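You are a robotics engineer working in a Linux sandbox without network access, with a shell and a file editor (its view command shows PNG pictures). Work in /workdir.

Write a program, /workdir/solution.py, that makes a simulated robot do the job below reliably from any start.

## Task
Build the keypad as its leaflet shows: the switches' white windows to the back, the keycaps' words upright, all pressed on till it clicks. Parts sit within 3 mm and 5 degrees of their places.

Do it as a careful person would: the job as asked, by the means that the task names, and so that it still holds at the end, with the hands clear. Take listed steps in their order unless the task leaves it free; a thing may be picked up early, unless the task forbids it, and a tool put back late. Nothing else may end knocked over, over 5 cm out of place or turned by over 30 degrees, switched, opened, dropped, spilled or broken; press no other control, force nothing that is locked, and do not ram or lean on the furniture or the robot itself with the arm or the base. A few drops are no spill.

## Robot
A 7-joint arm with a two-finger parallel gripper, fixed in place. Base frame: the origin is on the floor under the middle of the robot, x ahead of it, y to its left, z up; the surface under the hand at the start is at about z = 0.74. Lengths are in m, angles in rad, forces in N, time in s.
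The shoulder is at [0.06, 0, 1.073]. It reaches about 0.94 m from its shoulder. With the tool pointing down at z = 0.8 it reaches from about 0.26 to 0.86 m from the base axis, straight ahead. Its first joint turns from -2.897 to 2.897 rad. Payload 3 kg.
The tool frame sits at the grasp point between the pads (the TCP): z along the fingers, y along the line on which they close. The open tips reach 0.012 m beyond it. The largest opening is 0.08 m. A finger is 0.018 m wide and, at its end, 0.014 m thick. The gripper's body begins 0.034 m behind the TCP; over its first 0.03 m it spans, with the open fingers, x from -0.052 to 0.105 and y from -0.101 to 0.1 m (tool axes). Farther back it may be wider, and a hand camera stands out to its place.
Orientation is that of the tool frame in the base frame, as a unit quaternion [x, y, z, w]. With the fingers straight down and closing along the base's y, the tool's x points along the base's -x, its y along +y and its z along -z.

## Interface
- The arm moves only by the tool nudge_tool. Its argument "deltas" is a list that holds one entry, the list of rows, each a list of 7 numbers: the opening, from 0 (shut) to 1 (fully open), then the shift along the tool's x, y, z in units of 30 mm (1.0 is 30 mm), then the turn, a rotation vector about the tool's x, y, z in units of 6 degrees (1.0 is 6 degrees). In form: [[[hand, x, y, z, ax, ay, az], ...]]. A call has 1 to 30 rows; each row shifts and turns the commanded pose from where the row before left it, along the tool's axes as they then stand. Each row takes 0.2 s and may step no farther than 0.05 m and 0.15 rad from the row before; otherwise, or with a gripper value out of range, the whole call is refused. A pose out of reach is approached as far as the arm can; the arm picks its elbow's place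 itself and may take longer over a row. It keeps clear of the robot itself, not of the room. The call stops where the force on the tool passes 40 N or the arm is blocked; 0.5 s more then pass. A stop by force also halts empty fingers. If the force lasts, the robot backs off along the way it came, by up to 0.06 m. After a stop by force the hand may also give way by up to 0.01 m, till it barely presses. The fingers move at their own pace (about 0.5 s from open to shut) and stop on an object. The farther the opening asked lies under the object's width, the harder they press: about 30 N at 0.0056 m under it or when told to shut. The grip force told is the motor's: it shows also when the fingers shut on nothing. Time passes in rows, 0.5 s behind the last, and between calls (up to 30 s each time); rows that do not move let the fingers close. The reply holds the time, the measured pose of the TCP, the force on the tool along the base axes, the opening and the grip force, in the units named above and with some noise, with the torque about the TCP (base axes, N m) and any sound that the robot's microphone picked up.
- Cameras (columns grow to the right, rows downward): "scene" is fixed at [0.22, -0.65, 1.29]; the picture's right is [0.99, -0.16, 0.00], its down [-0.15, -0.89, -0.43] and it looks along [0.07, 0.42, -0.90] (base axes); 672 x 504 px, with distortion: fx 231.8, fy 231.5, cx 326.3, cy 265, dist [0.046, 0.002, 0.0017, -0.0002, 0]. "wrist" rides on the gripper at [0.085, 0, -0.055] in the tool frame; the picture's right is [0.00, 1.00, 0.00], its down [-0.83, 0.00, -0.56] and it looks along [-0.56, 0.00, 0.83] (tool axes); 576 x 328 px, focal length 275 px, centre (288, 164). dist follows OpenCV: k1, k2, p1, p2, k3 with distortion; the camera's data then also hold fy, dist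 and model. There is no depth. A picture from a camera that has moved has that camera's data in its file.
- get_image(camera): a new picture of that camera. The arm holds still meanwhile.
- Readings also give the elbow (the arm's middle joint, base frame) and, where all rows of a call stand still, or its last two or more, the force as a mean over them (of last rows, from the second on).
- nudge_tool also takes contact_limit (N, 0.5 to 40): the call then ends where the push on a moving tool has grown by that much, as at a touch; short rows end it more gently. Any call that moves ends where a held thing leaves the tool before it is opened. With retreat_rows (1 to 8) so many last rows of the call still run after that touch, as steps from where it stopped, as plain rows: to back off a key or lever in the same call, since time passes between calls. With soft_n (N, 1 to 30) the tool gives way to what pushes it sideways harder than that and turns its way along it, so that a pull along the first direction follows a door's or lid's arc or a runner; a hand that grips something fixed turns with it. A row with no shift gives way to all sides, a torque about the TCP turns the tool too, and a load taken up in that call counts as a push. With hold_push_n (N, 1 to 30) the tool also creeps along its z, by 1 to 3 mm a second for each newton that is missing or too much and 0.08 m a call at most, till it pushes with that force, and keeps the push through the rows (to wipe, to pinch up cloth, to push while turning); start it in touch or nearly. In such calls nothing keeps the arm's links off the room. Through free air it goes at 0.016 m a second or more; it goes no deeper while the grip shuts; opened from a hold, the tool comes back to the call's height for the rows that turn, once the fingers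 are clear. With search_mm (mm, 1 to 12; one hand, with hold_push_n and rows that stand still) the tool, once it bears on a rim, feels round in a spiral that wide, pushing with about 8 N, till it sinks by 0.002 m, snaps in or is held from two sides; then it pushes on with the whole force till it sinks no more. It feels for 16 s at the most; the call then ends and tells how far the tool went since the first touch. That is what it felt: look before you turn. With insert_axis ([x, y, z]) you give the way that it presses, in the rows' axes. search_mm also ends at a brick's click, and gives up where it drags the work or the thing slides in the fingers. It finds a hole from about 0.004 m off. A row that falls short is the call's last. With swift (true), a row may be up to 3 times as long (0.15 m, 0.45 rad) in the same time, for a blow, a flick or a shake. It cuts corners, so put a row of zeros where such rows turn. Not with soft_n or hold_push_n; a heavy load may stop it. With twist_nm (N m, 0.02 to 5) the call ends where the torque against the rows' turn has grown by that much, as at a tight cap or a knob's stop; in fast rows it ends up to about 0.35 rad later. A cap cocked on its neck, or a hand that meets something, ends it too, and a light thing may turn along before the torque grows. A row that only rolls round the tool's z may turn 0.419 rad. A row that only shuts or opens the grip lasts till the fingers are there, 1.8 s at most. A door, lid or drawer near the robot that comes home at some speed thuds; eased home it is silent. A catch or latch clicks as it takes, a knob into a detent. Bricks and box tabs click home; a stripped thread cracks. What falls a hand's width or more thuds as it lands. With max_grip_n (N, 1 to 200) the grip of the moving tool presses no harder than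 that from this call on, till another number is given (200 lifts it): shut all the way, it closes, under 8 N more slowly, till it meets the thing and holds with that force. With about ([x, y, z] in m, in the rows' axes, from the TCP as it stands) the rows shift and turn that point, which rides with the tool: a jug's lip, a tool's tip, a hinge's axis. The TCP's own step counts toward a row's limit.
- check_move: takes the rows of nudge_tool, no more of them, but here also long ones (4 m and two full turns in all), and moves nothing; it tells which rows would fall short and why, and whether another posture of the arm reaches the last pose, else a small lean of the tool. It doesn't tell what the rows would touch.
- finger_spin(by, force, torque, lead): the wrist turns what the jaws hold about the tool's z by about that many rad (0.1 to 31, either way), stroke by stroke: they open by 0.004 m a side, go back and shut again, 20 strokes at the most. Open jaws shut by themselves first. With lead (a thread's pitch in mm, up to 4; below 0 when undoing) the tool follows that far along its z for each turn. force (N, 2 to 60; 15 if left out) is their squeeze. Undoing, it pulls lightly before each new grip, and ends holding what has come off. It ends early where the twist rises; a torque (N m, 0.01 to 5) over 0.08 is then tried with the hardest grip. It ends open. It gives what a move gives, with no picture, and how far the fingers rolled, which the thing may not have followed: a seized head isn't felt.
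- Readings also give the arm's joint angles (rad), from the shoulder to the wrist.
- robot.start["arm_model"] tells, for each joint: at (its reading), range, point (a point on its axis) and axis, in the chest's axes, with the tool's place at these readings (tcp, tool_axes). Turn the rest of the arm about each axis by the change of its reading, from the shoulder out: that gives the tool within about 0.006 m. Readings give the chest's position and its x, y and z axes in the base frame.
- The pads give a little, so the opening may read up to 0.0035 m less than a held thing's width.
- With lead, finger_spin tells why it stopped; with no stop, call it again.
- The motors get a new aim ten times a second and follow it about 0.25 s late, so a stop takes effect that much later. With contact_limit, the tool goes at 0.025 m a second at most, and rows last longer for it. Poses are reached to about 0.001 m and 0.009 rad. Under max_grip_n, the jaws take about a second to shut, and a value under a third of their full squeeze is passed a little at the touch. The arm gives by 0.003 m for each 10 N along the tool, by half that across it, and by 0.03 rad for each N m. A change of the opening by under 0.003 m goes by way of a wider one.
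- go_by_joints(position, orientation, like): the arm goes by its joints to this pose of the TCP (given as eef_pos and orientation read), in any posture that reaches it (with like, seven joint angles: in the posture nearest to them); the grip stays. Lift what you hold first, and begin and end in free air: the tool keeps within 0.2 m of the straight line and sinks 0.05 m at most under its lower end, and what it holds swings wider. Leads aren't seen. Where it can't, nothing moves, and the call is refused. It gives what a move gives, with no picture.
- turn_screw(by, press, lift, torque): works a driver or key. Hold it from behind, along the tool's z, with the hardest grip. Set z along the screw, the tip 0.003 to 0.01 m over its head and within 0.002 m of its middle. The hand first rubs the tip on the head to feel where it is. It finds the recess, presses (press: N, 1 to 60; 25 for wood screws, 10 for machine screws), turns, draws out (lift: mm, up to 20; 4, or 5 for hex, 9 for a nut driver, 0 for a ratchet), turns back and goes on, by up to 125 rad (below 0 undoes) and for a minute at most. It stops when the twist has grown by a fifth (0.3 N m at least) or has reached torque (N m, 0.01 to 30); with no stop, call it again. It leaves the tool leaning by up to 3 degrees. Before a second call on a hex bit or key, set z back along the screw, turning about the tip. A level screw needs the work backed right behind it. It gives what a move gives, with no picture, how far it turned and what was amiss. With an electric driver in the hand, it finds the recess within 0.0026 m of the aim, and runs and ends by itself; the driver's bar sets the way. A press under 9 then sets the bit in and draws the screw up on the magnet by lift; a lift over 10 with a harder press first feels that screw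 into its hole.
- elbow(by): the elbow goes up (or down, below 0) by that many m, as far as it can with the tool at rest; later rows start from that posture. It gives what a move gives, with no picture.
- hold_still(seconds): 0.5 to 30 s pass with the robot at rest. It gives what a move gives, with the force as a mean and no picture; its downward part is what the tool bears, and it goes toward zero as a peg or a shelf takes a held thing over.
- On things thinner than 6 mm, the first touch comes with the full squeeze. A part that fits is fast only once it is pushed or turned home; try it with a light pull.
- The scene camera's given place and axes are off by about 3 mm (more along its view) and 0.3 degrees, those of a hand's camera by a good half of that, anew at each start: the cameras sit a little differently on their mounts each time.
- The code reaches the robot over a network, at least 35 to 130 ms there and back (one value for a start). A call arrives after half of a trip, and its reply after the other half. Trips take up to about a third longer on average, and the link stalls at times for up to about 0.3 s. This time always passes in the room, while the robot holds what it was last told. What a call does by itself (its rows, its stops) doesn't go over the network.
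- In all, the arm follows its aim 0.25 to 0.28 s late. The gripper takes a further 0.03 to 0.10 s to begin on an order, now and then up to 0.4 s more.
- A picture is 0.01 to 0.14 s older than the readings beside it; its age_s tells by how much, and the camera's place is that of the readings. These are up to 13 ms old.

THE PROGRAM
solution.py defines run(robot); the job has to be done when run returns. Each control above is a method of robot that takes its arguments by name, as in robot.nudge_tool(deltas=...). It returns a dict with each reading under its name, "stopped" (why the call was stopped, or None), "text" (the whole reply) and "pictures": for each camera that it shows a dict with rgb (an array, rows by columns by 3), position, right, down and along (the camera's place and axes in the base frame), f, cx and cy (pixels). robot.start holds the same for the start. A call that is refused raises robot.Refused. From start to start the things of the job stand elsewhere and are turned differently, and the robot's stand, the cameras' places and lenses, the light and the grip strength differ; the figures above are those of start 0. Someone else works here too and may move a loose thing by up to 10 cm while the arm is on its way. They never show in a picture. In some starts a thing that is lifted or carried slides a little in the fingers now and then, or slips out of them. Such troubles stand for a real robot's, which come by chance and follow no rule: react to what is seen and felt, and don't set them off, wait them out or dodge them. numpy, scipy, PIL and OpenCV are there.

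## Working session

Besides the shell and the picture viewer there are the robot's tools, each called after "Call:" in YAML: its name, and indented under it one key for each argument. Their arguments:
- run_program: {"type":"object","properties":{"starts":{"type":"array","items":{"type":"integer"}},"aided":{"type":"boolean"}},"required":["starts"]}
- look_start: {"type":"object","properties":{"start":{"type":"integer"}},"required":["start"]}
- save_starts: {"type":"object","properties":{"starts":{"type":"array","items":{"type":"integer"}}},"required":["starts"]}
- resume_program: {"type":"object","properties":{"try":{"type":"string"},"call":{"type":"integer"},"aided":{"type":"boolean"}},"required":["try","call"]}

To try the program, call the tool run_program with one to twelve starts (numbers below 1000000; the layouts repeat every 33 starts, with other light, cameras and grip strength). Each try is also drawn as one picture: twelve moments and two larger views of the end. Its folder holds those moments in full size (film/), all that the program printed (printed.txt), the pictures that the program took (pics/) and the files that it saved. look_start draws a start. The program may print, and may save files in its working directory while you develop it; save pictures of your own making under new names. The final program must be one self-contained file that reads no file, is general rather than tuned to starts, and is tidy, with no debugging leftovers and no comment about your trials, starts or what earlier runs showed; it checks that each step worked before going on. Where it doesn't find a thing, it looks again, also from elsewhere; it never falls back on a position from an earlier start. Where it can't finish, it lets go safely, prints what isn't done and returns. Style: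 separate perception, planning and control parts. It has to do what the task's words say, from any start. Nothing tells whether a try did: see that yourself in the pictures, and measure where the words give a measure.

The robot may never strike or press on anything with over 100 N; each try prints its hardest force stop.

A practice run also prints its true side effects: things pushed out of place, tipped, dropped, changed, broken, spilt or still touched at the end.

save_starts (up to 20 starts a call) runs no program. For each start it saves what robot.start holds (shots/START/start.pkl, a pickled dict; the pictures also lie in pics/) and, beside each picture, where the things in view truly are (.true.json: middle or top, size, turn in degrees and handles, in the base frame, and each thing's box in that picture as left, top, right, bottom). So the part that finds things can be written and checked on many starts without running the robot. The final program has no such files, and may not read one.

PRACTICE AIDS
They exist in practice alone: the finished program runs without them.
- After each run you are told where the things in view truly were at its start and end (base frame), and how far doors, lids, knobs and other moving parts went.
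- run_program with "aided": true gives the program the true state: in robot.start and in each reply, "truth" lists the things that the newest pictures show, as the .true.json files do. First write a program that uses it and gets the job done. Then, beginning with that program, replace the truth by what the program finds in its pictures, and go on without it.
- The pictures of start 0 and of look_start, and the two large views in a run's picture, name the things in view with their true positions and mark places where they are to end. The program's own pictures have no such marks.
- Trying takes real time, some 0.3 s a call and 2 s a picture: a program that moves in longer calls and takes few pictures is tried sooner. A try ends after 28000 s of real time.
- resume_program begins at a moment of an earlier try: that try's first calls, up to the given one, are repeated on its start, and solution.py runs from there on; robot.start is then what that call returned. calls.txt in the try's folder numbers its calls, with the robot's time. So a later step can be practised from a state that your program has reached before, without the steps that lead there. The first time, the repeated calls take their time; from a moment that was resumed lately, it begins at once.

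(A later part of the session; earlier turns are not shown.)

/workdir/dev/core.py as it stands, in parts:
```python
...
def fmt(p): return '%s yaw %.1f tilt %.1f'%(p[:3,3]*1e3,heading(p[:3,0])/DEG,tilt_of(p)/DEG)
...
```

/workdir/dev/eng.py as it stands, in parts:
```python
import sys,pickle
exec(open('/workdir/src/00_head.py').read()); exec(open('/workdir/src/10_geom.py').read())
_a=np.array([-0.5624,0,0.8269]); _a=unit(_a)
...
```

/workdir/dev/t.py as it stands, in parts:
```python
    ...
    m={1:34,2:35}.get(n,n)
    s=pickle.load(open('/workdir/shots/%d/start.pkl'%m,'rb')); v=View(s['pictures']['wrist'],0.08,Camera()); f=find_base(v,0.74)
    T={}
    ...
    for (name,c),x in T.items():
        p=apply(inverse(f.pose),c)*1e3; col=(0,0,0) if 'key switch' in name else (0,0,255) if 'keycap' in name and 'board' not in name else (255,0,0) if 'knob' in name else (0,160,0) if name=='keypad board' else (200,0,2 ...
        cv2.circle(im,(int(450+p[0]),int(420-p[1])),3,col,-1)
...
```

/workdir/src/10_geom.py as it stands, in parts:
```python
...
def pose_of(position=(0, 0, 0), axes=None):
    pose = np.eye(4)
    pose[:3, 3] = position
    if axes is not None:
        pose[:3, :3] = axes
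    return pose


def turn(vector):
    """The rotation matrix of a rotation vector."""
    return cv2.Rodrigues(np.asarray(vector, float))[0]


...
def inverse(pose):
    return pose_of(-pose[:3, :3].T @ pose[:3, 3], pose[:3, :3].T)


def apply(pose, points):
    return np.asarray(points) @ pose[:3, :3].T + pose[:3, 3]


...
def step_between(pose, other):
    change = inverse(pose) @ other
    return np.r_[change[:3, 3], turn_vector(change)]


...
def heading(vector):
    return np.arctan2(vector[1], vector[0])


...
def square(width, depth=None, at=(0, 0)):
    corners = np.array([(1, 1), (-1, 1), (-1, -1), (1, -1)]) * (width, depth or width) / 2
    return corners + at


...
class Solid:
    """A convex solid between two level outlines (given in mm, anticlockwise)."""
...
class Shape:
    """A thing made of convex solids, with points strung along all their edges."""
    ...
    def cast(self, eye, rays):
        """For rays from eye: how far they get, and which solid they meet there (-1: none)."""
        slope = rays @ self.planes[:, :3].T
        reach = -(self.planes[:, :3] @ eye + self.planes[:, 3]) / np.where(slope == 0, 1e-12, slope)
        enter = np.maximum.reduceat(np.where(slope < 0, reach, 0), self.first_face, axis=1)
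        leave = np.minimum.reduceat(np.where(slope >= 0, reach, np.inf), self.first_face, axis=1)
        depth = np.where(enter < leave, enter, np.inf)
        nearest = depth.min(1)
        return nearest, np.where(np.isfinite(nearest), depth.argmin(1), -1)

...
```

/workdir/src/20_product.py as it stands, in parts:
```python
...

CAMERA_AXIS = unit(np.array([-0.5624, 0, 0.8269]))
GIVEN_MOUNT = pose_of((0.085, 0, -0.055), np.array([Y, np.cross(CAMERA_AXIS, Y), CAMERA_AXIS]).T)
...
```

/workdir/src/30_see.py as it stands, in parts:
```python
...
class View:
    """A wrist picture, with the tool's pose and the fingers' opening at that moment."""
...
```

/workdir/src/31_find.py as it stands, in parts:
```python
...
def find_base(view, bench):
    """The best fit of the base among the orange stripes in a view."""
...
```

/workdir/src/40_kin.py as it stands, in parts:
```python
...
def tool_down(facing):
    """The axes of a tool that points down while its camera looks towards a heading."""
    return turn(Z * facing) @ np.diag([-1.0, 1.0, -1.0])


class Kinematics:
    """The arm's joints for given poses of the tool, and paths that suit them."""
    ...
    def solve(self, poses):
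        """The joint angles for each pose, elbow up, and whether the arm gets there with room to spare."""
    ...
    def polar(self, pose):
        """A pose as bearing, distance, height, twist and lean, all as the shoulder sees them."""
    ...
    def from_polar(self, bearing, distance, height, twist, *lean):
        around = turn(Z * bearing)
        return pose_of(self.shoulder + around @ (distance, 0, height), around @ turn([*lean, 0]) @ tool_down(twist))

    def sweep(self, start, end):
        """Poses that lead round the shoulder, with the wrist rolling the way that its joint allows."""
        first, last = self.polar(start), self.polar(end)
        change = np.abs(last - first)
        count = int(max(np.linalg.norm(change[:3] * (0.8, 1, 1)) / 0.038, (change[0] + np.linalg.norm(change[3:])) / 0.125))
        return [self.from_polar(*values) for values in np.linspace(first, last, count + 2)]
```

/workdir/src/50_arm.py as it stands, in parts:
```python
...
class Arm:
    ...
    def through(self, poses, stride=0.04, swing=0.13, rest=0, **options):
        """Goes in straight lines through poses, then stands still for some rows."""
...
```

View /tmp/a.png

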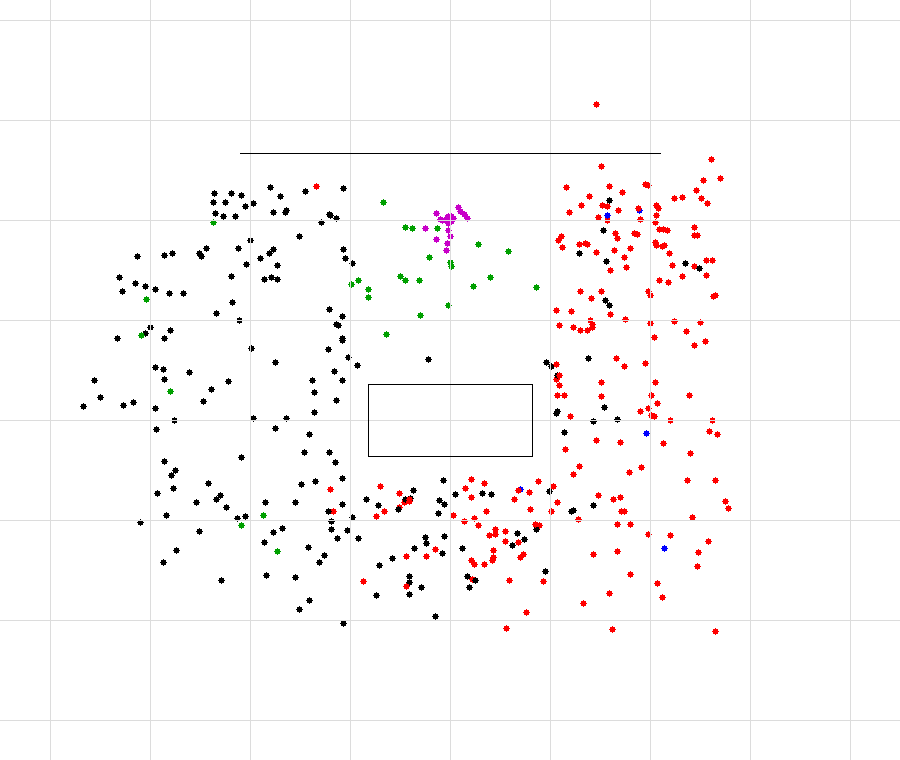

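```bash
cd /workdir && python - <<'EOF'
s=open('/workdir/src/10_geom.py').read()
s=s.replace('''        """For rays from eye: how far they get, and which solid they meet there (-1: none)."""''','''        """For rays from one eye or one each: how far they get, and which solid they meet (-1: none)."""''')
s=s.replace("reach = -(self.planes[:, :3] @ eye + self.planes[:, 3])","reach = -(eye @ self.planes[:, :3].T + self.planes[:, 3])")
open('/workdir/src/10_geom.py','w').write(s)
s=open('/workdir/src/20_product.py').read()
s=s.replace('''CAMERA_AXIS =''','''LEAFLET = Shape([Solid("paper", square(420, 200, (0, 100)), 0, 265, square(420, 7, (0, 196.5)))], 6)

CAMERA_AXIS =''')
s+='''

def box_points(xs, ys, zs, spacing):
    """Points through a box that is given by its bounds in mm."""
    ranges = [np.linspace(low, high, int((high - low) / spacing) + 2) for low, high in (xs, ys, zs)]
    return np.stack(np.meshgrid(*ranges), -1).reshape(-1, 3) * MM


TIP, PAD_WIDTH, FINGER_THICKNESS = 12.3 * MM, 18 * MM, 14.3 * MM
HAND_POINTS = np.vstack([box_points((-48, 35), (-101, 101), (-70, -34), 40),
                         box_points((75, 105), (-25, 25), (-85, -55), 40), box_points((60, 75), (-25, 25), (-40, -36), 40),
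                         box_points((-65, 65), (-65, 65), (-280, -120), 80)])


def finger_points(opening):
    gap = opening / MM / 2
    finger = np.vstack([box_points((-9, 9), (gap, gap + FINGER_THICKNESS / MM), (TIP / MM - 0.1, TIP / MM), 3),
                        box_points((-9, 9), (gap, gap + 16), (-8, 5), 7), box_points((-10, 10), (gap + 8, gap + 26), (-34, -20), 15)])
    return np.vstack([finger, finger * (1, -1, 1)])
'''
open('/workdir/src/20_product.py','w').write(s)
EOF
cat > src/41_plan.py <<'EOF'


class Relief:
    """The height of whatever stands on the bench, on a grid round the keypad's first place."""

    CELL, HALF = 1 * MM, 600

    def __init__(self, frame, heights):
        self.frame, self.heights = frame, heights

    @classmethod
    def level(cls, frame):
        return cls(frame, np.full((2 * cls.HALF, 2 * cls.HALF), frame[2, 3], np.float32))

    def cells(self, points):
        local = apply(inverse(self.frame), points)[..., :2]
        return np.clip(np.rint(local / self.CELL).astype(int) + self.HALF, 0, 2 * self.HALF - 1)

    def places(self, cells):
        return apply(self.frame, np.insert((cells - self.HALF) * self.CELL, 2, 0, axis=-1))

    def under(self, points):
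        return self.heights[tuple(np.moveaxis(self.cells(points), -1, 0))]

    def with_things(self, things, margin=1):
        """A copy that also holds shapes at their poses, each grown by some cells."""
        heights = self.heights.copy()
        for shape, pose in things:
            corners = self.cells(apply(pose, shape.corners))
            window = tuple(map(slice, np.maximum(corners.min(0) - margin, 0), corners.max(0) + margin + 1))
            cells = np.moveaxis(np.mgrid[window], 0, -1)[:heights[window].shape[0], :heights[window].shape[1]]
            above = self.places(cells.reshape(-1, 2)) + Z
            top = above[:, 2] - shape.cast(apply(inverse(pose), above), -pose[2:3, :3])[0]
            heights[window] = np.maximum(heights[window], ndimage.maximum_filter(top.reshape(cells.shape[:2]), 2 * margin + 1))
        return Relief(self.frame, heights)

    def gaps(self, poses, points):
        """For each pose of the tool: how far the lowest of its points stays above the relief."""
        poses = np.reshape(poses, (-1, 4, 4))
        points = points @ poses[:, :3, :3].mT + poses[:, None, :3, 3]
        return (points[..., 2] - self.under(points)).min(1)


def viewpoint(target, facing, slant, height, pitch=0.0):
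    """The tool's pose from which the camera, at a height over a target, sees it at a slant from the plumb."""
    axes = tool_down(facing) @ turn(Y * pitch)
    eye = target + turn(Z * facing) @ (-height * np.tan(slant), 0, height)
    return pose_of(eye - axes @ GIVEN_MOUNT[:3, 3], axes)
EOF
cat > solution.py <<'EOF'
import sys
sys.path.insert(0,'/workdir/dev')
from xp import *
def run(robot):
    a=Arm(robot); K=Kinematics(robot.start); log=[]; T={}
    def shot(name):
        r=robot.get_image(camera='wrist'); p=r['pictures']['wrist']; log.append((name,p,a.width,r['truth'],a.joints,a.pose))
        for t in r['truth']:
            if t['name'] in('keypad leaflet','keypad board','switch plate','keypad base') or 'keycap' in t['name']: T[t['name']]=t
            elif t['name'] in('key switch','knurled knob') and name[0]=='survey' and not any(k[0]==t['name'] and np.hypot(*np.subtract(v['centre'],t['centre'])[:2])<.02 for k,v in T.items()): T[(t['name'],len(T))]=t
        return View(p,a.width,a.camera)
    def go(P):
        a.through(K.sweep(a.pose,P)[1:],rest=3); e=step_between(a.pose,P)
        if a.reply['stopped'] or np.abs(e[:3]).max()>0.005: print('off',e*1e3,a.reply['stopped'],a.joints,K.solve(P)[0])
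    bearing=K.polar(a.pose)[0]; best=Fit(np.eye(4))
    for tw in (0,55,-55):
        go(K.from_polar(bearing,0.36,1.02,tw*DEG,0,0)); f=find_base(shot(('seek',)),0.74)
        if f.score>best.score and np.hypot(*f.pose[:2,3])<0.8: best=f
        if best.score>0.62: break
    B=best.pose; yaw=heading(B[:3,0]); F=pose_of((*B[:2,3],0.74),turn(Z*yaw))
    for x,y in ((.17,-.26),(-.04,-.26),(-.24,-.24),(-.24,-.02),(-.04,-.02),(.17,-.02)):
        go(viewpoint(apply(F,(x,y,0)),yaw+90*DEG,0,0.29)); shot(('survey',x,y))
    for f,s,h,p in ((90,10,.17,25),(0,34,.15,0),(90,40,.13,0),(180,34,.15,0),(180,10,.17,25)):
        go(viewpoint(B[:3,3],yaw+f*DEG,s*DEG,h,p*DEG)); shot(('base',f,s))
    t=T.get('keypad leaflet'); L=pose_of((*t['centre'][:2],0.74),turn(Z*t['yaw']*DEG))@pose_of((0,-0.0965,0))
    rel=Relief.level(F).with_things([(LEAFLET,L)],10); pts=np.vstack([HAND_POINTS,finger_points(0.08)])
    go(pose_of((*B[:2,3],0.87),tool_down(yaw+90*DEG)))
    todo=[(k,t) for k,t in T.items() if k not in('keypad leaflet','keypad base','keycap board')]
    todo.sort(key=lambda kt:heading(apply(inverse(F),kt[1]['centre'])[[1,0]]*[-1,1])%(2*np.pi))
    for k,t in todo:
        c=np.array(t['centre']); az=heading(c-K.shoulder); big=k in('keypad board','switch plate'); used=[]
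        for n in range(2):
            C=[(f,s,p) for f in range(-90,91,15) for s in (20,34,45) for p in (0,-12)]
            P=np.array([viewpoint(c,az+f*DEG,s*DEG,0.16 if big else 0.13,p*DEG) for f,s,p in C])
            ok=K.solve(P)[1]&(rel.gaps(P,pts)>0.015)
            cost=np.array([abs(s-(20,34)[n])/10-p/6+(abs(f+40)/30 if n==0 else abs(abs(f-used[0])-80)/15) for f,s,p in C])+1e3*~ok
            i=cost.argmin(); used.append(C[i][0])
            if not ok[i]: print('no view',k,c); continue
            if rel.gaps(np.array(K.sweep(a.pose,P[i])),pts).min()<0.008: go(pose_of(apply(F,(0,0,0.1)),tool_down(yaw+90*DEG)))
            go(P[i]); shot(('part',t['name'],tuple(c),n))
    pickle.dump(log,open('log.pkl','wb')); print('leaflet',fmt(inverse(F)@L),len(todo))
EOF
```

```text
(no output)
```

Call:
run_program:
  starts: [34,38,57]
  aided: true

```text
start 34: the program crashed; ended at 49 s after 28 calls; force stops 0; side effects: none; picture: runs/019_start34/film.png
truly, at the start (base frame, m): keypad board middle [0.365, -0.584, 0.764], turned -135.0 degrees; switch plate middle [0.428, -0.646, 0.754], turned -135.0 degrees; key switch middle [0.151, -0.459, 0.749], turned -43.0 degrees; red keycap middle [0.083, -0.682, 0.751], turned 36.0 degrees; key switch middle [0.213, -0.586, 0.749], turned 56.0 degrees; green keycap middle [0.302, -0.357, 0.745], turned 96.0 degrees; key switch middle [0.529, -0.501, 0.755], turned 160.0 degrees; yellow keycap middle [0.014, -0.585, 0.745], turned -165.0 degrees; key switch middle [0.195, -0.404, 0.749], turned 105.0 degrees; blue keycap middle [0.326, -0.764, 0.745], turned 178.0 degrees; key switch middle [0.227, -0.365, 0.749], turned 52.0 degrees; white keycap middle [0.286, -0.74, 0.745], turned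 122.0 degrees; key switch middle [0.387, -0.201, 0.749], turned -57.0 degrees; purple keycap middle [0.266, -0.393, 0.745], turned -42.0 degrees; key switch middle [0.546, -0.536, 0.749], turned -89.0 degrees; orange keycap middle [0.148, -0.662, 0.751], turned 148.0 degrees
truly, at the end (base frame, m): keypad board middle [0.365, -0.584, 0.764], turned -135.0 degrees; switch plate middle [0.428, -0.646, 0.754], turned -135.0 degrees; key switch middle [0.151, -0.459, 0.749], turned -43.0 degrees; red keycap middle [0.083, -0.682, 0.751], turned 36.0 degrees; key switch middle [0.213, -0.586, 0.749], turned 56.0 degrees; green keycap middle [0.302, -0.357, 0.745], turned 96.0 degrees; key switch middle [0.529, -0.501, 0.755], turned 160.0 degrees; yellow keycap middle [0.014, -0.585, 0.745], turned -165.0 degrees; key switch middle [0.195, -0.404, 0.749], turned 105.0 degrees; blue keycap middle [0.326, -0.764, 0.745], turned 178.0 degrees; key switch middle [0.227, -0.365, 0.749], turned 52.0 degrees; white keycap middle [0.286, -0.74, 0.745], turned 122.0 degrees; key switch middle [0.546, -0.536, 0.749], turned -89.0 degrees; orange keycap middle [0.148, -0.662, 0.751], turned 148.0 degrees; knurled knob middle [0.307, -0.684, 0.748], turned 133.0 degrees; knurled knob middle [-0.009, -0.548, 0.748], turned 157.0 degrees
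Traceback (most recent call last):
  File "solution.py", line 25, in run
    t=T.get('keypad leaflet'); L=pose_of((*t['centre'][:2],0.74),turn(Z*t['yaw']*DEG))@pose_of((0,-0.0965,0))
                                           ~^^^^^^^^^^
TypeError: 'NoneType' object is not subscriptable

start 38: the program crashed; ended at 56 s after 34 calls; force stops 0; side effects: none; picture: runs/019_start38/film.png
truly, at the start (base frame, m): keypad board middle [0.58, 0.617, 0.759], turned -42.0 degrees; switch plate middle [0.694, 0.489, 0.754], turned -43.0 degrees; key switch middle [0.301, 0.514, 0.749], turned 72.0 degrees; green keycap middle [0.727, 0.209, 0.751], turned 3.0 degrees; key switch middle [0.452, 0.469, 0.755], turned -108.0 degrees; yellow keycap middle [0.565, 0.148, 0.745], turned 1.0 degrees; blue keycap middle [0.595, 0.183, 0.745], turned 106.0 degrees; key switch middle [0.375, 0.576, 0.749], turned 173.0 degrees; white keycap middle [0.564, 0.255, 0.745], turned 97.0 degrees; key switch middle [0.417, 0.315, 0.749], turned -74.0 degrees; key switch middle [0.593, 0.521, 0.748], turned -117.0 degrees; orange keycap middle [0.633, 0.241, 0.748], turned 143.0 degrees; knurled knob middle [0.482, 0.35, 0.748], turned -89.0 degrees; knurled knob middle [0.764, 0.395, 0.748], turned -38.0 degrees
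truly, at the end (base frame, m): keypad board middle [0.58, 0.617, 0.759], turned -42.0 degrees; switch plate middle [0.694, 0.489, 0.754], turned -43.0 degrees; green keycap middle [0.727, 0.209, 0.751], turned 3.0 degrees; yellow keycap middle [0.565, 0.148, 0.745], turned 1.0 degrees; blue keycap middle [0.595, 0.183, 0.745], turned 106.0 degrees; white keycap middle [0.564, 0.255, 0.745], turned 97.0 degrees; orange keycap middle [0.633, 0.241, 0.748], turned 143.0 degrees; knurled knob middle [0.482, 0.35, 0.748], turned -89.0 degrees; knurled knob middle [0.764, 0.395, 0.748], turned -38.0 degrees
off [  -44.27    13.77     0.9     -0.19     7.97 -1538.53] None [ 1.45 -1.72 -1.05  3.03 -1.07  1.78 -1.47] [[ 0.6  -1.36  0.    3.24 -0.    1.26 -3.77]]
off [ -238.16    -4.21     1.2      4.11     5.55 -1435.83] None [ 1.54 -1.72 -1.05  3.04 -1.06  1.78 -1.48] [[ 1.81 -1.41  0.    3.25 -0.    1.3  -2.56]]
off [  -63.17   -22.39   138.88   312.14   364.09 -1397.18] None [ 1.55 -1.72 -1.05  3.03 -1.06  1.78 -1.49] [[ 0.75 -1.61 -0.06  3.78  0.25  0.6  -3.8 ]]
off [-43.18 -41.46 124.69   6.61   2.91 149.09] None [ 1.56 -1.72 -1.07  3.04 -1.08  1.78 -1.48] [[ 0.84 -0.4   0.    3.24 -0.    0.3  -1.95]]
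off [  -53.23   -67.97   142.8     -0.37    15.67 -1405.56] None [ 1.57 -1.72 -1.08  3.03 -1.09  1.78 -1.49] [[ 0.94 -0.2   0.    3.18 -0.    0.17 -3.42]]
off [  -74.01   -44.35   122.43   -16.18    11.98 -2992.44] None [ 1.57 -1.72 -1.09  3.03 -1.09  1.77 -1.48] [[ 0.98 -0.45  0.    3.27 -0.    0.32  1.33]]
off [  -34.37   -38.74   132.71   633.46    63.06 -2929.84] None [ 1.57 -1.72 -1.09  3.03 -1.09  1.77 -1.48] [[ 0.73 -0.21 -0.06  3.05  0.62  0.64  0.45]]
Traceback (most recent call last):
  File "solution.py", line 25, in run
    t=T.get('keypad leaflet'); L=pose_of((*t['centre'][:2],0.74),turn(Z*t['yaw']*DEG))@pose_of((0,-0.0965,0))
                                           ~^^^^^^^^^^
TypeError: 'NoneType' object is not subscriptable

start 57: the program crashed; ended at 38 s after 24 calls; force stops 0; side effects: none; picture: runs/019_start57/film.png
truly, at the start (base frame, m): keypad board middle [0.387, -0.602, 0.765], turned 125.0 degrees; switch plate middle [0.399, -0.681, 0.755], turned -134.0 degrees; key switch middle [0.372, -0.519, 0.748], turned 28.0 degrees; red keycap middle [0.039, -0.568, 0.745], turned 1.0 degrees; key switch middle [0.316, -0.399, 0.748], turned -45.0 degrees; green keycap middle [0.237, -0.832, 0.745], turned 174.0 degrees; key switch middle [0.504, -0.336, 0.749], turned 166.0 degrees; yellow keycap middle [0.259, -0.714, 0.749], turned -175.0 degrees; key switch middle [0.309, -0.351, 0.749], turned 90.0 degrees; blue keycap middle [0.148, -0.689, 0.751], turned -86.0 degrees; key switch middle [0.242, -0.39, 0.749], turned -55.0 degrees; white keycap middle [0.077, -0.62, 0.745], turned 136.0 degrees; key switch middle [0.598, -0.536, 0.749], turned -135.0 degrees; purple keycap middle [0.206, -0.474, 0.745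], turned -2.0 degrees; key switch middle [0.245, -0.441, 0.749], turned 63.0 degrees; orange keycap middle [0.521, -0.602, 0.745], turned -47.0 degrees
truly, at the end (base frame, m): keypad board middle [0.387, -0.602, 0.765], turned 125.0 degrees; switch plate middle [0.399, -0.681, 0.755], turned -134.0 degrees; key switch middle [0.372, -0.519, 0.748], turned 28.0 degrees; red keycap middle [0.039, -0.568, 0.745], turned 1.0 degrees; green keycap middle [0.237, -0.832, 0.745], turned 174.0 degrees; key switch middle [0.504, -0.336, 0.749], turned 166.0 degrees; yellow keycap middle [0.259, -0.714, 0.749], turned -175.0 degrees; blue keycap middle [0.148, -0.689, 0.751], turned -86.0 degrees; white keycap middle [0.077, -0.62, 0.745], turned 136.0 degrees; key switch middle [0.598, -0.536, 0.749], turned -135.0 degrees; purple keycap middle [0.206, -0.474, 0.745], turned -2.0 degrees; key switch middle [0.245, -0.441, 0.749], turned 63.0 degrees; orange keycap middle [0.521, -0.602, 0.745], turned -47.0 degrees; knurled knob middle [0.098, -0.535, 0.748], turned 11.0 degrees; knurled knob middle [0.28, -0.779, 0.748], turned -86.0 degrees; keypad base middle [0.251, -0.541, 0.756], turned -135.0 degrees
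Traceback (most recent call last):
  File "solution.py", line 25, in run
    t=T.get('keypad leaflet'); L=pose_of((*t['centre'][:2],0.74),turn(Z*t['yaw']*DEG))@pose_of((0,-0.0965,0))
                                           ~^^^^^^^^^^
TypeError: 'NoneType' object is not subscriptable
```

```bash
cd /workdir && ls -la . src dev && wc -l src/* dev/* && cat solution.py
```

```text
.:
total 36
drwxr-xr-x  8 agent agent 4096 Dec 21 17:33 .
drwxr-xr-x 22 root  root  4096 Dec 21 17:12 ..
drwxr-xr-x  3 agent agent 4096 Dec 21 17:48 dev
drwxr-xr-x  2 agent agent 4096 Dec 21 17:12 pics
drwxr-xr-x 21 agent agent 4096 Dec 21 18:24 runs
drwxr-xr-x 40 agent agent 4096 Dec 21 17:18 shots
-rw-r--r--  1 agent agent 2961 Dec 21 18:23 solution.py
drwxr-xr-x  2 agent agent 4096 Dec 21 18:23 src
drwxr-xr-x  3 agent agent 4096 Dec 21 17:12 start0

dev:
total 68
drwxr-xr-x 3 agent agent 4096 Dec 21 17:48 .
drwxr-xr-x 8 agent agent 4096 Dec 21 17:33 ..
drwxr-xr-x 2 agent agent 4096 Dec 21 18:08 __pycache__
-rw-r--r-- 1 agent agent 1484 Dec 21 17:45 core.py
-rw-r--r-- 1 agent agent  668 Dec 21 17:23 crops.py
-rw-r--r-- 1 agent agent 5819 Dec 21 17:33 eng.py
-rw-r--r-- 1 agent agent 2175 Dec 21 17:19 lib0.py
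-rw-r--r-- 1 agent agent  735 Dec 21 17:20 m.py
-rw-r--r-- 1 agent agent 1464 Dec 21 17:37 meas2.py
-rw-r--r-- 1 agent agent 2431 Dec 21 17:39 meas3.py
-rw-r--r-- 1 agent agent 2544 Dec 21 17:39 meas4.py
-rw-r--r-- 1 agent agent 1052 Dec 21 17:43 meas5.py
-rw-r--r-- 1 agent agent 1184 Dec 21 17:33 meas_base.py
-rw-r--r-- 1 agent agent 1270 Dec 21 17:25 ortho.py
-rw-r--r-- 1 agent agent 1288 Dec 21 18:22 t.py
-rw-r--r-- 1 agent agent 2823 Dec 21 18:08 xp.py

src:
total 52
drwxr-xr-x 2 agent agent 4096 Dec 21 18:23 .
drwxr-xr-x 8 agent agent 4096 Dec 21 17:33 ..
-rw-r--r-- 1 agent agent  586 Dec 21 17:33 00_head.py
-rw-r--r-- 1 agent agent 5338 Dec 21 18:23 10_geom.py
-rw-r--r-- 1 agent agent 3972 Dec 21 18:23 20_product.py
-rw-r--r-- 1 agent agent 6702 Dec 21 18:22 30_see.py
-rw-r--r-- 1 agent agent 1220 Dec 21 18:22 31_find.py
-rw-r--r-- 1 agent agent 4625 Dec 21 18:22 40_kin.py
-rw-r--r-- 1 agent agent 2247 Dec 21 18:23 41_plan.py
-rw-r--r-- 1 agent agent 2537 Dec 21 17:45 50_arm.py
     19 src/00_head.py
    139 src/10_geom.py
     68 src/20_product.py
    140 src/30_see.py
     26 src/31_find.py
     81 src/40_kin.py
     48 src/41_plan.py
     58 src/50_arm.py
      0 dev/__pycache__
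     19 dev/core.py
     10 dev/crops.py
     88 dev/eng.py
     45 dev/lib0.py
     16 dev/m.py
     21 dev/meas2.py
     35 dev/meas3.py
     36 dev/meas4.py
     20 dev/meas5.py
     16 dev/meas_base.py
     18 dev/ortho.py
     20 dev/t.py
     41 dev/xp.py
    964 totalwc: dev/__pycache__: Is a directory
```

```bash
cd /workdir && cat src/00_head.py src/10_geom.py src/20_product.py
```

```text
"""Assembles the keypad of the leaflet: board, plate, seven switches, seven keycaps, two knobs.

The file has five parts: geometry, the product, perception, planning and control; the job at
its end ties them together. Lengths are in m and angles in rad unless a name says otherwise.
A pose is a 4 x 4 matrix. In the keypad's frame x points right, y to the back and z up.
"""
import itertools
from dataclasses import dataclass, field

import cv2
import numpy as np
from scipy import ndimage
from scipy.spatial.transform import Rotation

MM = 1e-3
DEG = np.pi / 180
X, Y, Z = np.eye(3)


# ======================================================================================
# Geometry
# ======================================================================================

def pose_of(position=(0, 0, 0), axes=None):
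    pose = np.eye(4)
    pose[:3, 3] = position
    if axes is not None:
        pose[:3, :3] = axes
    return pose


def turn(vector):
    """The rotation matrix of a rotation vector."""
    return cv2.Rodrigues(np.asarray(vector, float))[0]


def turn_vector(axes):
    return Rotation.from_matrix(axes[:3, :3]).as_rotvec()


def turn_between(direction, other):
    """The shortest rotation vector that takes one unit vector to another."""
    axis = np.cross(direction, other)
    return unit(axis) * np.arctan2(np.linalg.norm(axis), direction @ other)


def inverse(pose):
    return pose_of(-pose[:3, :3].T @ pose[:3, 3], pose[:3, :3].T)


def apply(pose, points):
    return np.asarray(points) @ pose[:3, :3].T + pose[:3, 3]


def shifted(pose, offset):
    return pose_of(pose[:3, 3] + offset, pose[:3, :3])


def stepped(pose, step):
    """The pose after a shift step[:3] and a turn step[3:] in its own axes."""
    return pose @ pose_of(step[:3], turn(step[3:]))


def step_between(pose, other):
    change = inverse(pose) @ other
    return np.r_[change[:3, 3], turn_vector(change)]


def unit(vector):
    return vector / (np.linalg.norm(vector, axis=-1, keepdims=True) + 1e-12)


def heading(vector):
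    return np.arctan2(vector[1], vector[0])


def wrapped(angle):
    return (angle + np.pi) % (2 * np.pi) - np.pi


def tilt_of(pose):
    return np.arccos(np.clip(pose[2, 2], -1, 1))


def square(width, depth=None, at=(0, 0)):
    corners = np.array([(1, 1), (-1, 1), (-1, -1), (1, -1)]) * (width, depth or width) / 2
    return corners + at


def circle(diameter, at=(0, 0), count=16):
    angles = np.arange(count) * 2 * np.pi / count
    return np.c_[np.cos(angles), np.sin(angles)] * diameter / 2 + at


def rounded(width, depth, radius):
    arc = np.linspace(0, np.pi / 2, 5)
    return np.vstack([centre + radius * np.c_[np.cos(arc + k * np.pi / 2), np.sin(arc + k * np.pi / 2)]
                      for k, centre in enumerate(square(width - 2 * radius, depth - 2 * radius))])


class Solid:
    """A convex solid between two level outlines (given in mm, anticlockwise)."""

    def __init__(self, material, outline, bottom, top=None, top_outline=None):
        self.material = material
        self.flat = top is None
        top = bottom + 0.02 if self.flat else top
        top_outline = outline if top_outline is None else top_outline
        count = len(outline)
        low = np.c_[outline, np.full(count, bottom)] * MM
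        high = np.c_[top_outline, np.full(count, top)] * MM
        self.corners = np.vstack([low, high])
        normals = np.vstack([unit(np.cross(np.roll(low, -1, 0) - low, high - low)), -Z, Z])
        self.planes = np.c_[normals, -(normals * np.vstack([low, low[0], high[0]])).sum(1)]
        self.edges = []                   # from, to, the two faces, whether it is a mere facet line
        for i in range(count):
            j = (i + 1) % count
            self.edges.append((high[i], high[j], i, count + 1, False))
            if not self.flat:
                self.edges.append((low[i], low[j], i, count, False))
                self.edges.append((low[j], high[j], i, j, count > 6))


class Shape:
    """A thing made of convex solids, with points strung along all their edges."""

    def __init__(self, solids, spacing=1.0):
        self.solids = solids
        self.materials = np.array([solid.material for solid in solids] + ["outside"])
        self.corners = np.vstack([solid.corners for solid in solids])
        self.planes = np.vstack([solid.planes for solid in solids])
        self.first_face = np.cumsum([0] + [len(solid.planes) for solid in solids])[:-1]
        rows = []
        for solid, first in zip(solids, self.first_face):
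            for start, end, face, other, facet in solid.edges:
                count = max(1, int(np.linalg.norm(end - start) / (spacing * MM) + 0.37))
                rows += [(*(start + (end - start) * (k + 0.5) / count), *unit(end - start),
                          first + face, first + other, facet) for k in range(count)]
        rows = np.array(rows)
        self.points, self.tangents = rows[:, :3], rows[:, 3:6]
        self.faces, self.facet = rows[:, 6:8].astype(int), rows[:, 8] > 0

    def cast(self, eye, rays):
        """For rays from one eye or one each: how far they get, and which solid they meet (-1: none)."""
        slope = rays @ self.planes[:, :3].T
        reach = -(eye @ self.planes[:, :3].T + self.planes[:, 3]) / np.where(slope == 0, 1e-12, slope)
        enter = np.maximum.reduceat(np.where(slope < 0, reach, 0), self.first_face, axis=1)
        leave = np.minimum.reduceat(np.where(slope >= 0, reach, np.inf), self.first_face, axis=1)
        depth = np.where(enter < leave, enter, np.inf)
        nearest = depth.min(1)
        return nearest, np.where(np.isfinite(nearest), depth.argmin(1), -1)

    def clearance(self, points):
        """A lower bound on each point's distance from the shape; below 0 inside it."""
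        height = points @ self.planes[:, :3].T + self.planes[:, 3]
        return np.maximum.reduceat(height, self.first_face, axis=1).min(1)



# ======================================================================================
# The product and the hand
# ======================================================================================

STUDS = [(-69, -19), (-69, 19), (69, -23), (69, 23)]
SHAFTS = [(46, 16), (46, -16)]
KEYS = {"white": (-43, 16), "purple": (-21, 16), "orange": (1, 16),
        "red": (-54, -16), "green": (-32, -16), "yellow": (-10, -16), "blue": (12, -16)}

BASE_HEIGHT = 12 * MM
BASE = Shape([Solid("base", rounded(162.5, 70.3, 5.7), 0), Solid("stripe", square(136, 4.1, (0, -33.1)), 0.2)]
             + [Solid("brass", circle(7, at, 12), 0, 8) for at in STUDS]
             + [Solid("stud", circle(4, at, 12), 8, 15.6) for at in STUDS]
             + [Solid("stud", circle(4, at, 12), 15.6, 19.5, circle(1.9, at, 12)) for at in STUDS], 1.5)
BOARD = Shape([Solid("board", square(150, 58), -1.6, 0)]
              + [Solid("hole", circle(4.4, at, 12), 0) for at in STUDS]
              + [Solid("hole", circle(4.8, at, 12), 0) for at in KEYS.values()]
              + [Solid("gold", circle(2.2, np.add(at, pad), 8), 0)
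                 for at in KEYS.values() for pad in ((-3.8, 3.8), (2.5, 5.0))]
              + [Solid("encoder", square(12, at=at), 0, 5.5) for at in SHAFTS]
              + [Solid("shaft", circle(6, at, 12), 5.5, 19) for at in SHAFTS], 1.5)
PLATE = Shape([Solid("plate", square(150, 58), 0)]
              + [Solid("hole", circle(4.4, at, 12), 0.02) for at in STUDS]
              + [Solid("hole", square(14, at=at), 0.02) for at in [*KEYS.values(), *SHAFTS]], 1.5)
SWITCH = Shape([Solid("black", circle(3.8, count=8), -9.25, -5.95),
                Solid("black", square(13.7), -5.95, -0.95),
                Solid("black", square(15.6), -0.95, 1.55),
                Solid("black", square(15.6), 1.55, 5.5, square(12.1)),
                Solid("teal", square(7.2, 6.6), 5.5, 5.7),
                Solid("teal", square(4, 1.3), 5.7, 9.25), Solid("teal", square(1.3, 4), 5.7, 9.25),
                Solid("white", square(8.1, 3.2, (0, 5)), 4.5, 5.65)], 0.8)
CAP = Shape([Solid("cap", square(18), -5.5, -1), Solid("cap", square(18), -1, 5.5, square(13.8))], 0.8)
KNOB = Shape([Solid("metal", circle(20.2, count=24), -8, 7),
              Solid("metal", circle(20.2, count=24), 7, 8, circle(18, count=24)),
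              Solid("lid", circle(18, count=24), 8)], 0.8)

LEAFLET = Shape([Solid("paper", square(420, 200, (0, 100)), 0, 265, square(420, 7, (0, 196.5)))], 6)

CAMERA_AXIS = unit(np.array([-0.5624, 0, 0.8269]))
GIVEN_MOUNT = pose_of((0.085, 0, -0.055), np.array([Y, np.cross(CAMERA_AXIS, Y), CAMERA_AXIS]).T)
FULL_OPENING = 0.08


def finger_shape(opening):
    gap = opening / MM / 2
    return Shape([solid for side in (1, -1) for solid in (
        Solid("finger", square(18, 16, (0, side * (gap + 8))), -8, 9.5, square(18, 14.5, (0, side * (gap + 7.25)))),
        Solid("finger", square(21, 16, (0, side * (gap + 19))), -40, -7, square(18, 9, (0, side * (gap + 12)))))], 4)


def box_points(xs, ys, zs, spacing):
    """Points through a box that is given by its bounds in mm."""
    ranges = [np.linspace(low, high, int((high - low) / spacing) + 2) for low, high in (xs, ys, zs)]
    return np.stack(np.meshgrid(*ranges), -1).reshape(-1, 3) * MM


TIP, PAD_WIDTH, FINGER_THICKNESS = 12.3 * MM, 18 * MM, 14.3 * MM
HAND_POINTS = np.vstack([box_points((-48, 35), (-101, 101), (-70, -34), 40),
                         box_points((75, 105), (-25, 25), (-85, -55), 40), box_points((60, 75), (-25, 25), (-40, -36), 40),
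                         box_points((-65, 65), (-65, 65), (-280, -120), 80)])


def finger_points(opening):
    gap = opening / MM / 2
    finger = np.vstack([box_points((-9, 9), (gap, gap + FINGER_THICKNESS / MM), (TIP / MM - 0.1, TIP / MM), 3),
                        box_points((-9, 9), (gap, gap + 16), (-8, 5), 7), box_points((-10, 10), (gap + 8, gap + 26), (-34, -20), 15)])
    return np.vstack([finger, finger * (1, -1, 1)])
```

```bash
cd /workdir && cat src/30_see.py src/31_find.py
```

```text
# ======================================================================================
# Perception
# ======================================================================================

class Camera:
    """The wrist camera's place on the tool."""

    def __init__(self):
        self.mount = GIVEN_MOUNT


class View:
    """A wrist picture, with the tool's pose and the fingers' opening at that moment."""

    def __init__(self, picture, opening, camera):
        self.rgb = picture["rgb"].astype(np.float32)
        self.focal = picture["f"]
        self.centre = np.array([picture["cx"], picture["cy"]]) - 0.5
        self.size = np.array(self.rgb.shape[1::-1])
        axes = Rotation.from_matrix(np.array([picture[key] for key in ("right", "down", "along")]).T)
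        self.tool = pose_of(picture["position"], axes.as_matrix()) @ inverse(GIVEN_MOUNT)
        self.fingers = finger_shape(opening)
        self.camera = camera

    @property
    def pose(self):
        return self.tool @ self.camera.mount

    def project(self, points):
        local = apply(inverse(self.pose), points)
        return self.focal * local[..., :2] / np.maximum(local[..., 2:], 1e-3) + self.centre

    def rays(self, pixels):
        return unit(np.c_[(pixels - self.centre) / self.focal, np.ones(len(pixels))]) @ self.pose[:3, :3].T

    def sample(self, pixels):
        """The colours at a two-dimensional array of pixels."""
        return cv2.remap(self.rgb, pixels.astype(np.float32), None, cv2.INTER_LINEAR,
                         borderMode=cv2.BORDER_REPLICATE)

    def inside(self, pixels, margin=4):
        return ((pixels > margin) & (pixels < self.size - 1 - margin)).all(-1)

    def depth_of(self, shape, pose, pixels):
        """How far the pixels' rays get before they meet a shape, and which of its solids they meet."""
        return shape.cast(apply(inverse(pose), self.pose[:3, 3]), self.rays(pixels) @ pose[:3, :3])


@dataclass
class Edges:
    """Points on the edges of a shape as one view should show them."""
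    index: np.ndarray
    pixels: np.ndarray
    normals: np.ndarray
    materials: np.ndarray             # behind and ahead of each point, along its normal


def expected_edges(shape, pose, view, hiding=()):
    eye = apply(inverse(pose), view.pose[:3, 3])
    facing = (shape.planes[:, :3] @ eye + shape.planes[:, 3] > 0)[shape.faces]
    index = np.flatnonzero(np.where(shape.facet, facing[:, 0] != facing[:, 1], facing.any(1)))
    pixels = view.project(apply(pose, shape.points[index]))
    index, pixels = index[view.inside(pixels)], pixels[view.inside(pixels)]
    ahead = view.project(apply(pose, shape.points[index] + shape.tangents[index] * 1e-4))
    normals = unit(ahead - pixels)[:, ::-1] * (1, -1)
    distance = np.linalg.norm(shape.points[index] - eye, axis=1)
    shown = view.depth_of(shape, pose, pixels)[0] > distance - 0.3 * MM
    materials = np.transpose([shape.materials[view.depth_of(shape, pose, pixels + side * normals)[1]]
                              for side in (-0.7, 0.7)])
    shown &= materials[:, 0] != materials[:, 1]
    for other, other_pose in [(view.fingers, view.tool), *hiding]:
        for side in (-2, 2):
            shown &= view.depth_of(other, other_pose, pixels + side * normals)[0] > distance + 2 * MM
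    return Edges(index[shown], pixels[shown], normals[shown], materials[shown])


def found_edges(view, edges, reach):
    """For each expected point: how many pixels along its normal an edge lies, and how strong it is."""
    if not len(edges.index):
        return np.zeros(0), np.zeros(0)
    steps = np.arange(-reach - 1, reach + 1.01, 0.5)
    line = edges.pixels[:, None] + steps[:, None] * edges.normals[:, None]
    along = edges.normals[:, None, ::-1] * (1, -1)
    profile = sum(view.sample(line + side * along) for side in (-0.8, 0, 0.8)) / 3
    slope, steps = profile[:, 2:] - profile[:, :-2], steps[2:-2]
    strength = np.sqrt((slope @ (0.3, 0.55, 0.15)) ** 2 + 0.15 * (slope ** 2).sum(2))
    strength = ndimage.gaussian_filter1d(strength, 0.8, axis=1)
    before, middle, after = strength[:, :-2], strength[:, 1:-1], strength[:, 2:]
    merit = ((middle >= before) & (middle > after)) * np.sqrt(middle) * np.exp(-0.5 * (steps / reach) ** 2)
    best = np.arange(len(merit)), merit.argmax(1)
    fine = (before - after)[best] / ((before - 2 * middle + after)[best] - 1e-9) / 4
    return steps[best[1]] + np.clip(fine, -0.5, 0.5), np.where(merit[best] > 0, middle[best], 0)


@dataclass
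class Fit:
    pose: np.ndarray
    score: float = 0.0                # the share of the expected edges that the pictures show


RIGID = np.full(6, 1.0)
LEVEL = np.array([1, 1, 1, 1e-6, 1e-6, 1])
ON_LEVEL = np.array([1, 1, 1e-6, 1e-6, 1e-6, 1])
FIXED = np.full(6, 1e-7)


def fit_shape(shape, pose, views, reaches=(4, 3, 2, 1.5), freedom=RIGID, mount_freedom=FIXED, hiding=()):
    """Moves a shape (and, if allowed, the camera's mount) till its edges lie on those of the views.

    The freedoms tell how far each may stray along and about its own axes.
    """
    first, camera = pose, views[0].camera
    first_mount, score = camera.mount, 0.0
    stiffness = (0.5 / np.r_[freedom, mount_freedom]) ** 2
    for reach in reaches:
        slopes, offsets, strengths = [], [], []
        for view in views:
            edges = expected_edges(shape, pose, view, hiding)
            offset, strength = found_edges(view, edges, reach)
            relative = inverse(view.pose) @ pose
            points = shape.points[edges.index]
            local = apply(relative, points)
            pull = np.c_[edges.normals, -(edges.normals * local[:, :2]).sum(1) / local[:, 2]]
            pull *= view.focal / local[:, 2:]
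            own = pull @ relative[:3, :3]
            slopes.append(np.c_[own, np.cross(points, own), -pull, np.cross(pull, local)])
            offsets.append(offset)
            strengths.append(strength)
        slopes, offsets, strengths = map(np.concatenate, (slopes, offsets, strengths))
        if len(offsets) < 12:
            return Fit(pose)
        strayed = np.r_[step_between(first, pose), step_between(first_mount, camera.mount)]
        trust, step = np.minimum(strengths / 15, 1), np.zeros(12)
        for spread in reach * np.array([1, 0.6, 0.4, 0.3, 0.2, 0.2]):
            weighted = slopes.T * trust ** 2 / (1 + ((slopes @ step - offsets) / spread) ** 2)
            step = np.linalg.solve(weighted @ slopes + np.diag(stiffness), weighted @ offsets - stiffness * strayed)
        pose, camera.mount = stepped(pose, step[:6]), stepped(camera.mount, step[6:])
        score = np.mean(trust * np.exp(-0.5 * ((slopes @ step - offsets) / 0.6) ** 2))
    return Fit(pose, score)


def onto_level(view, pixels, height):
    """Where the pixels' rays meet a level plane."""
    eye, rays = view.pose[:3, 3], view.rays(pixels)
    return eye + rays * (height - eye[2]) / np.minimum(rays[:, 2:], -0.02)


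def find_base(view, bench):
    """The best fit of the base among the orange stripes in a view."""
    red, green, blue = view.rgb.transpose(2, 0, 1)
    warmth = (red - blue) / (red + green + blue + 30)
    best = Fit(np.eye(4))
    for level in (0.12, 0.2, 0.3):
        labels, _ = ndimage.label(warmth > level, np.ones((3, 3)))
        for rows, columns in ndimage.value_indices(labels, ignore_value=0).values():
            if len(rows) < 40:
                continue
            spots = onto_level(view, np.c_[columns, rows], bench + BASE_HEIGHT)
            spread, axes = np.linalg.eigh(np.cov(spots[:, :2].T))
            if not 0.03 < np.sqrt(spread[1]) < 0.05 or spread[0] > 0.005 ** 2:
                continue
            for side in (1, -1):
                pose = pose_of(spots.mean(0), turn(Z * heading(side * axes[:, 1]))) @ pose_of((0, 33 * MM, 0))
                best = max(best, fit_shape(BASE, pose, [view], (6, 4, 3, 2), ON_LEVEL), key=lambda fit: fit.score)
    return best
```

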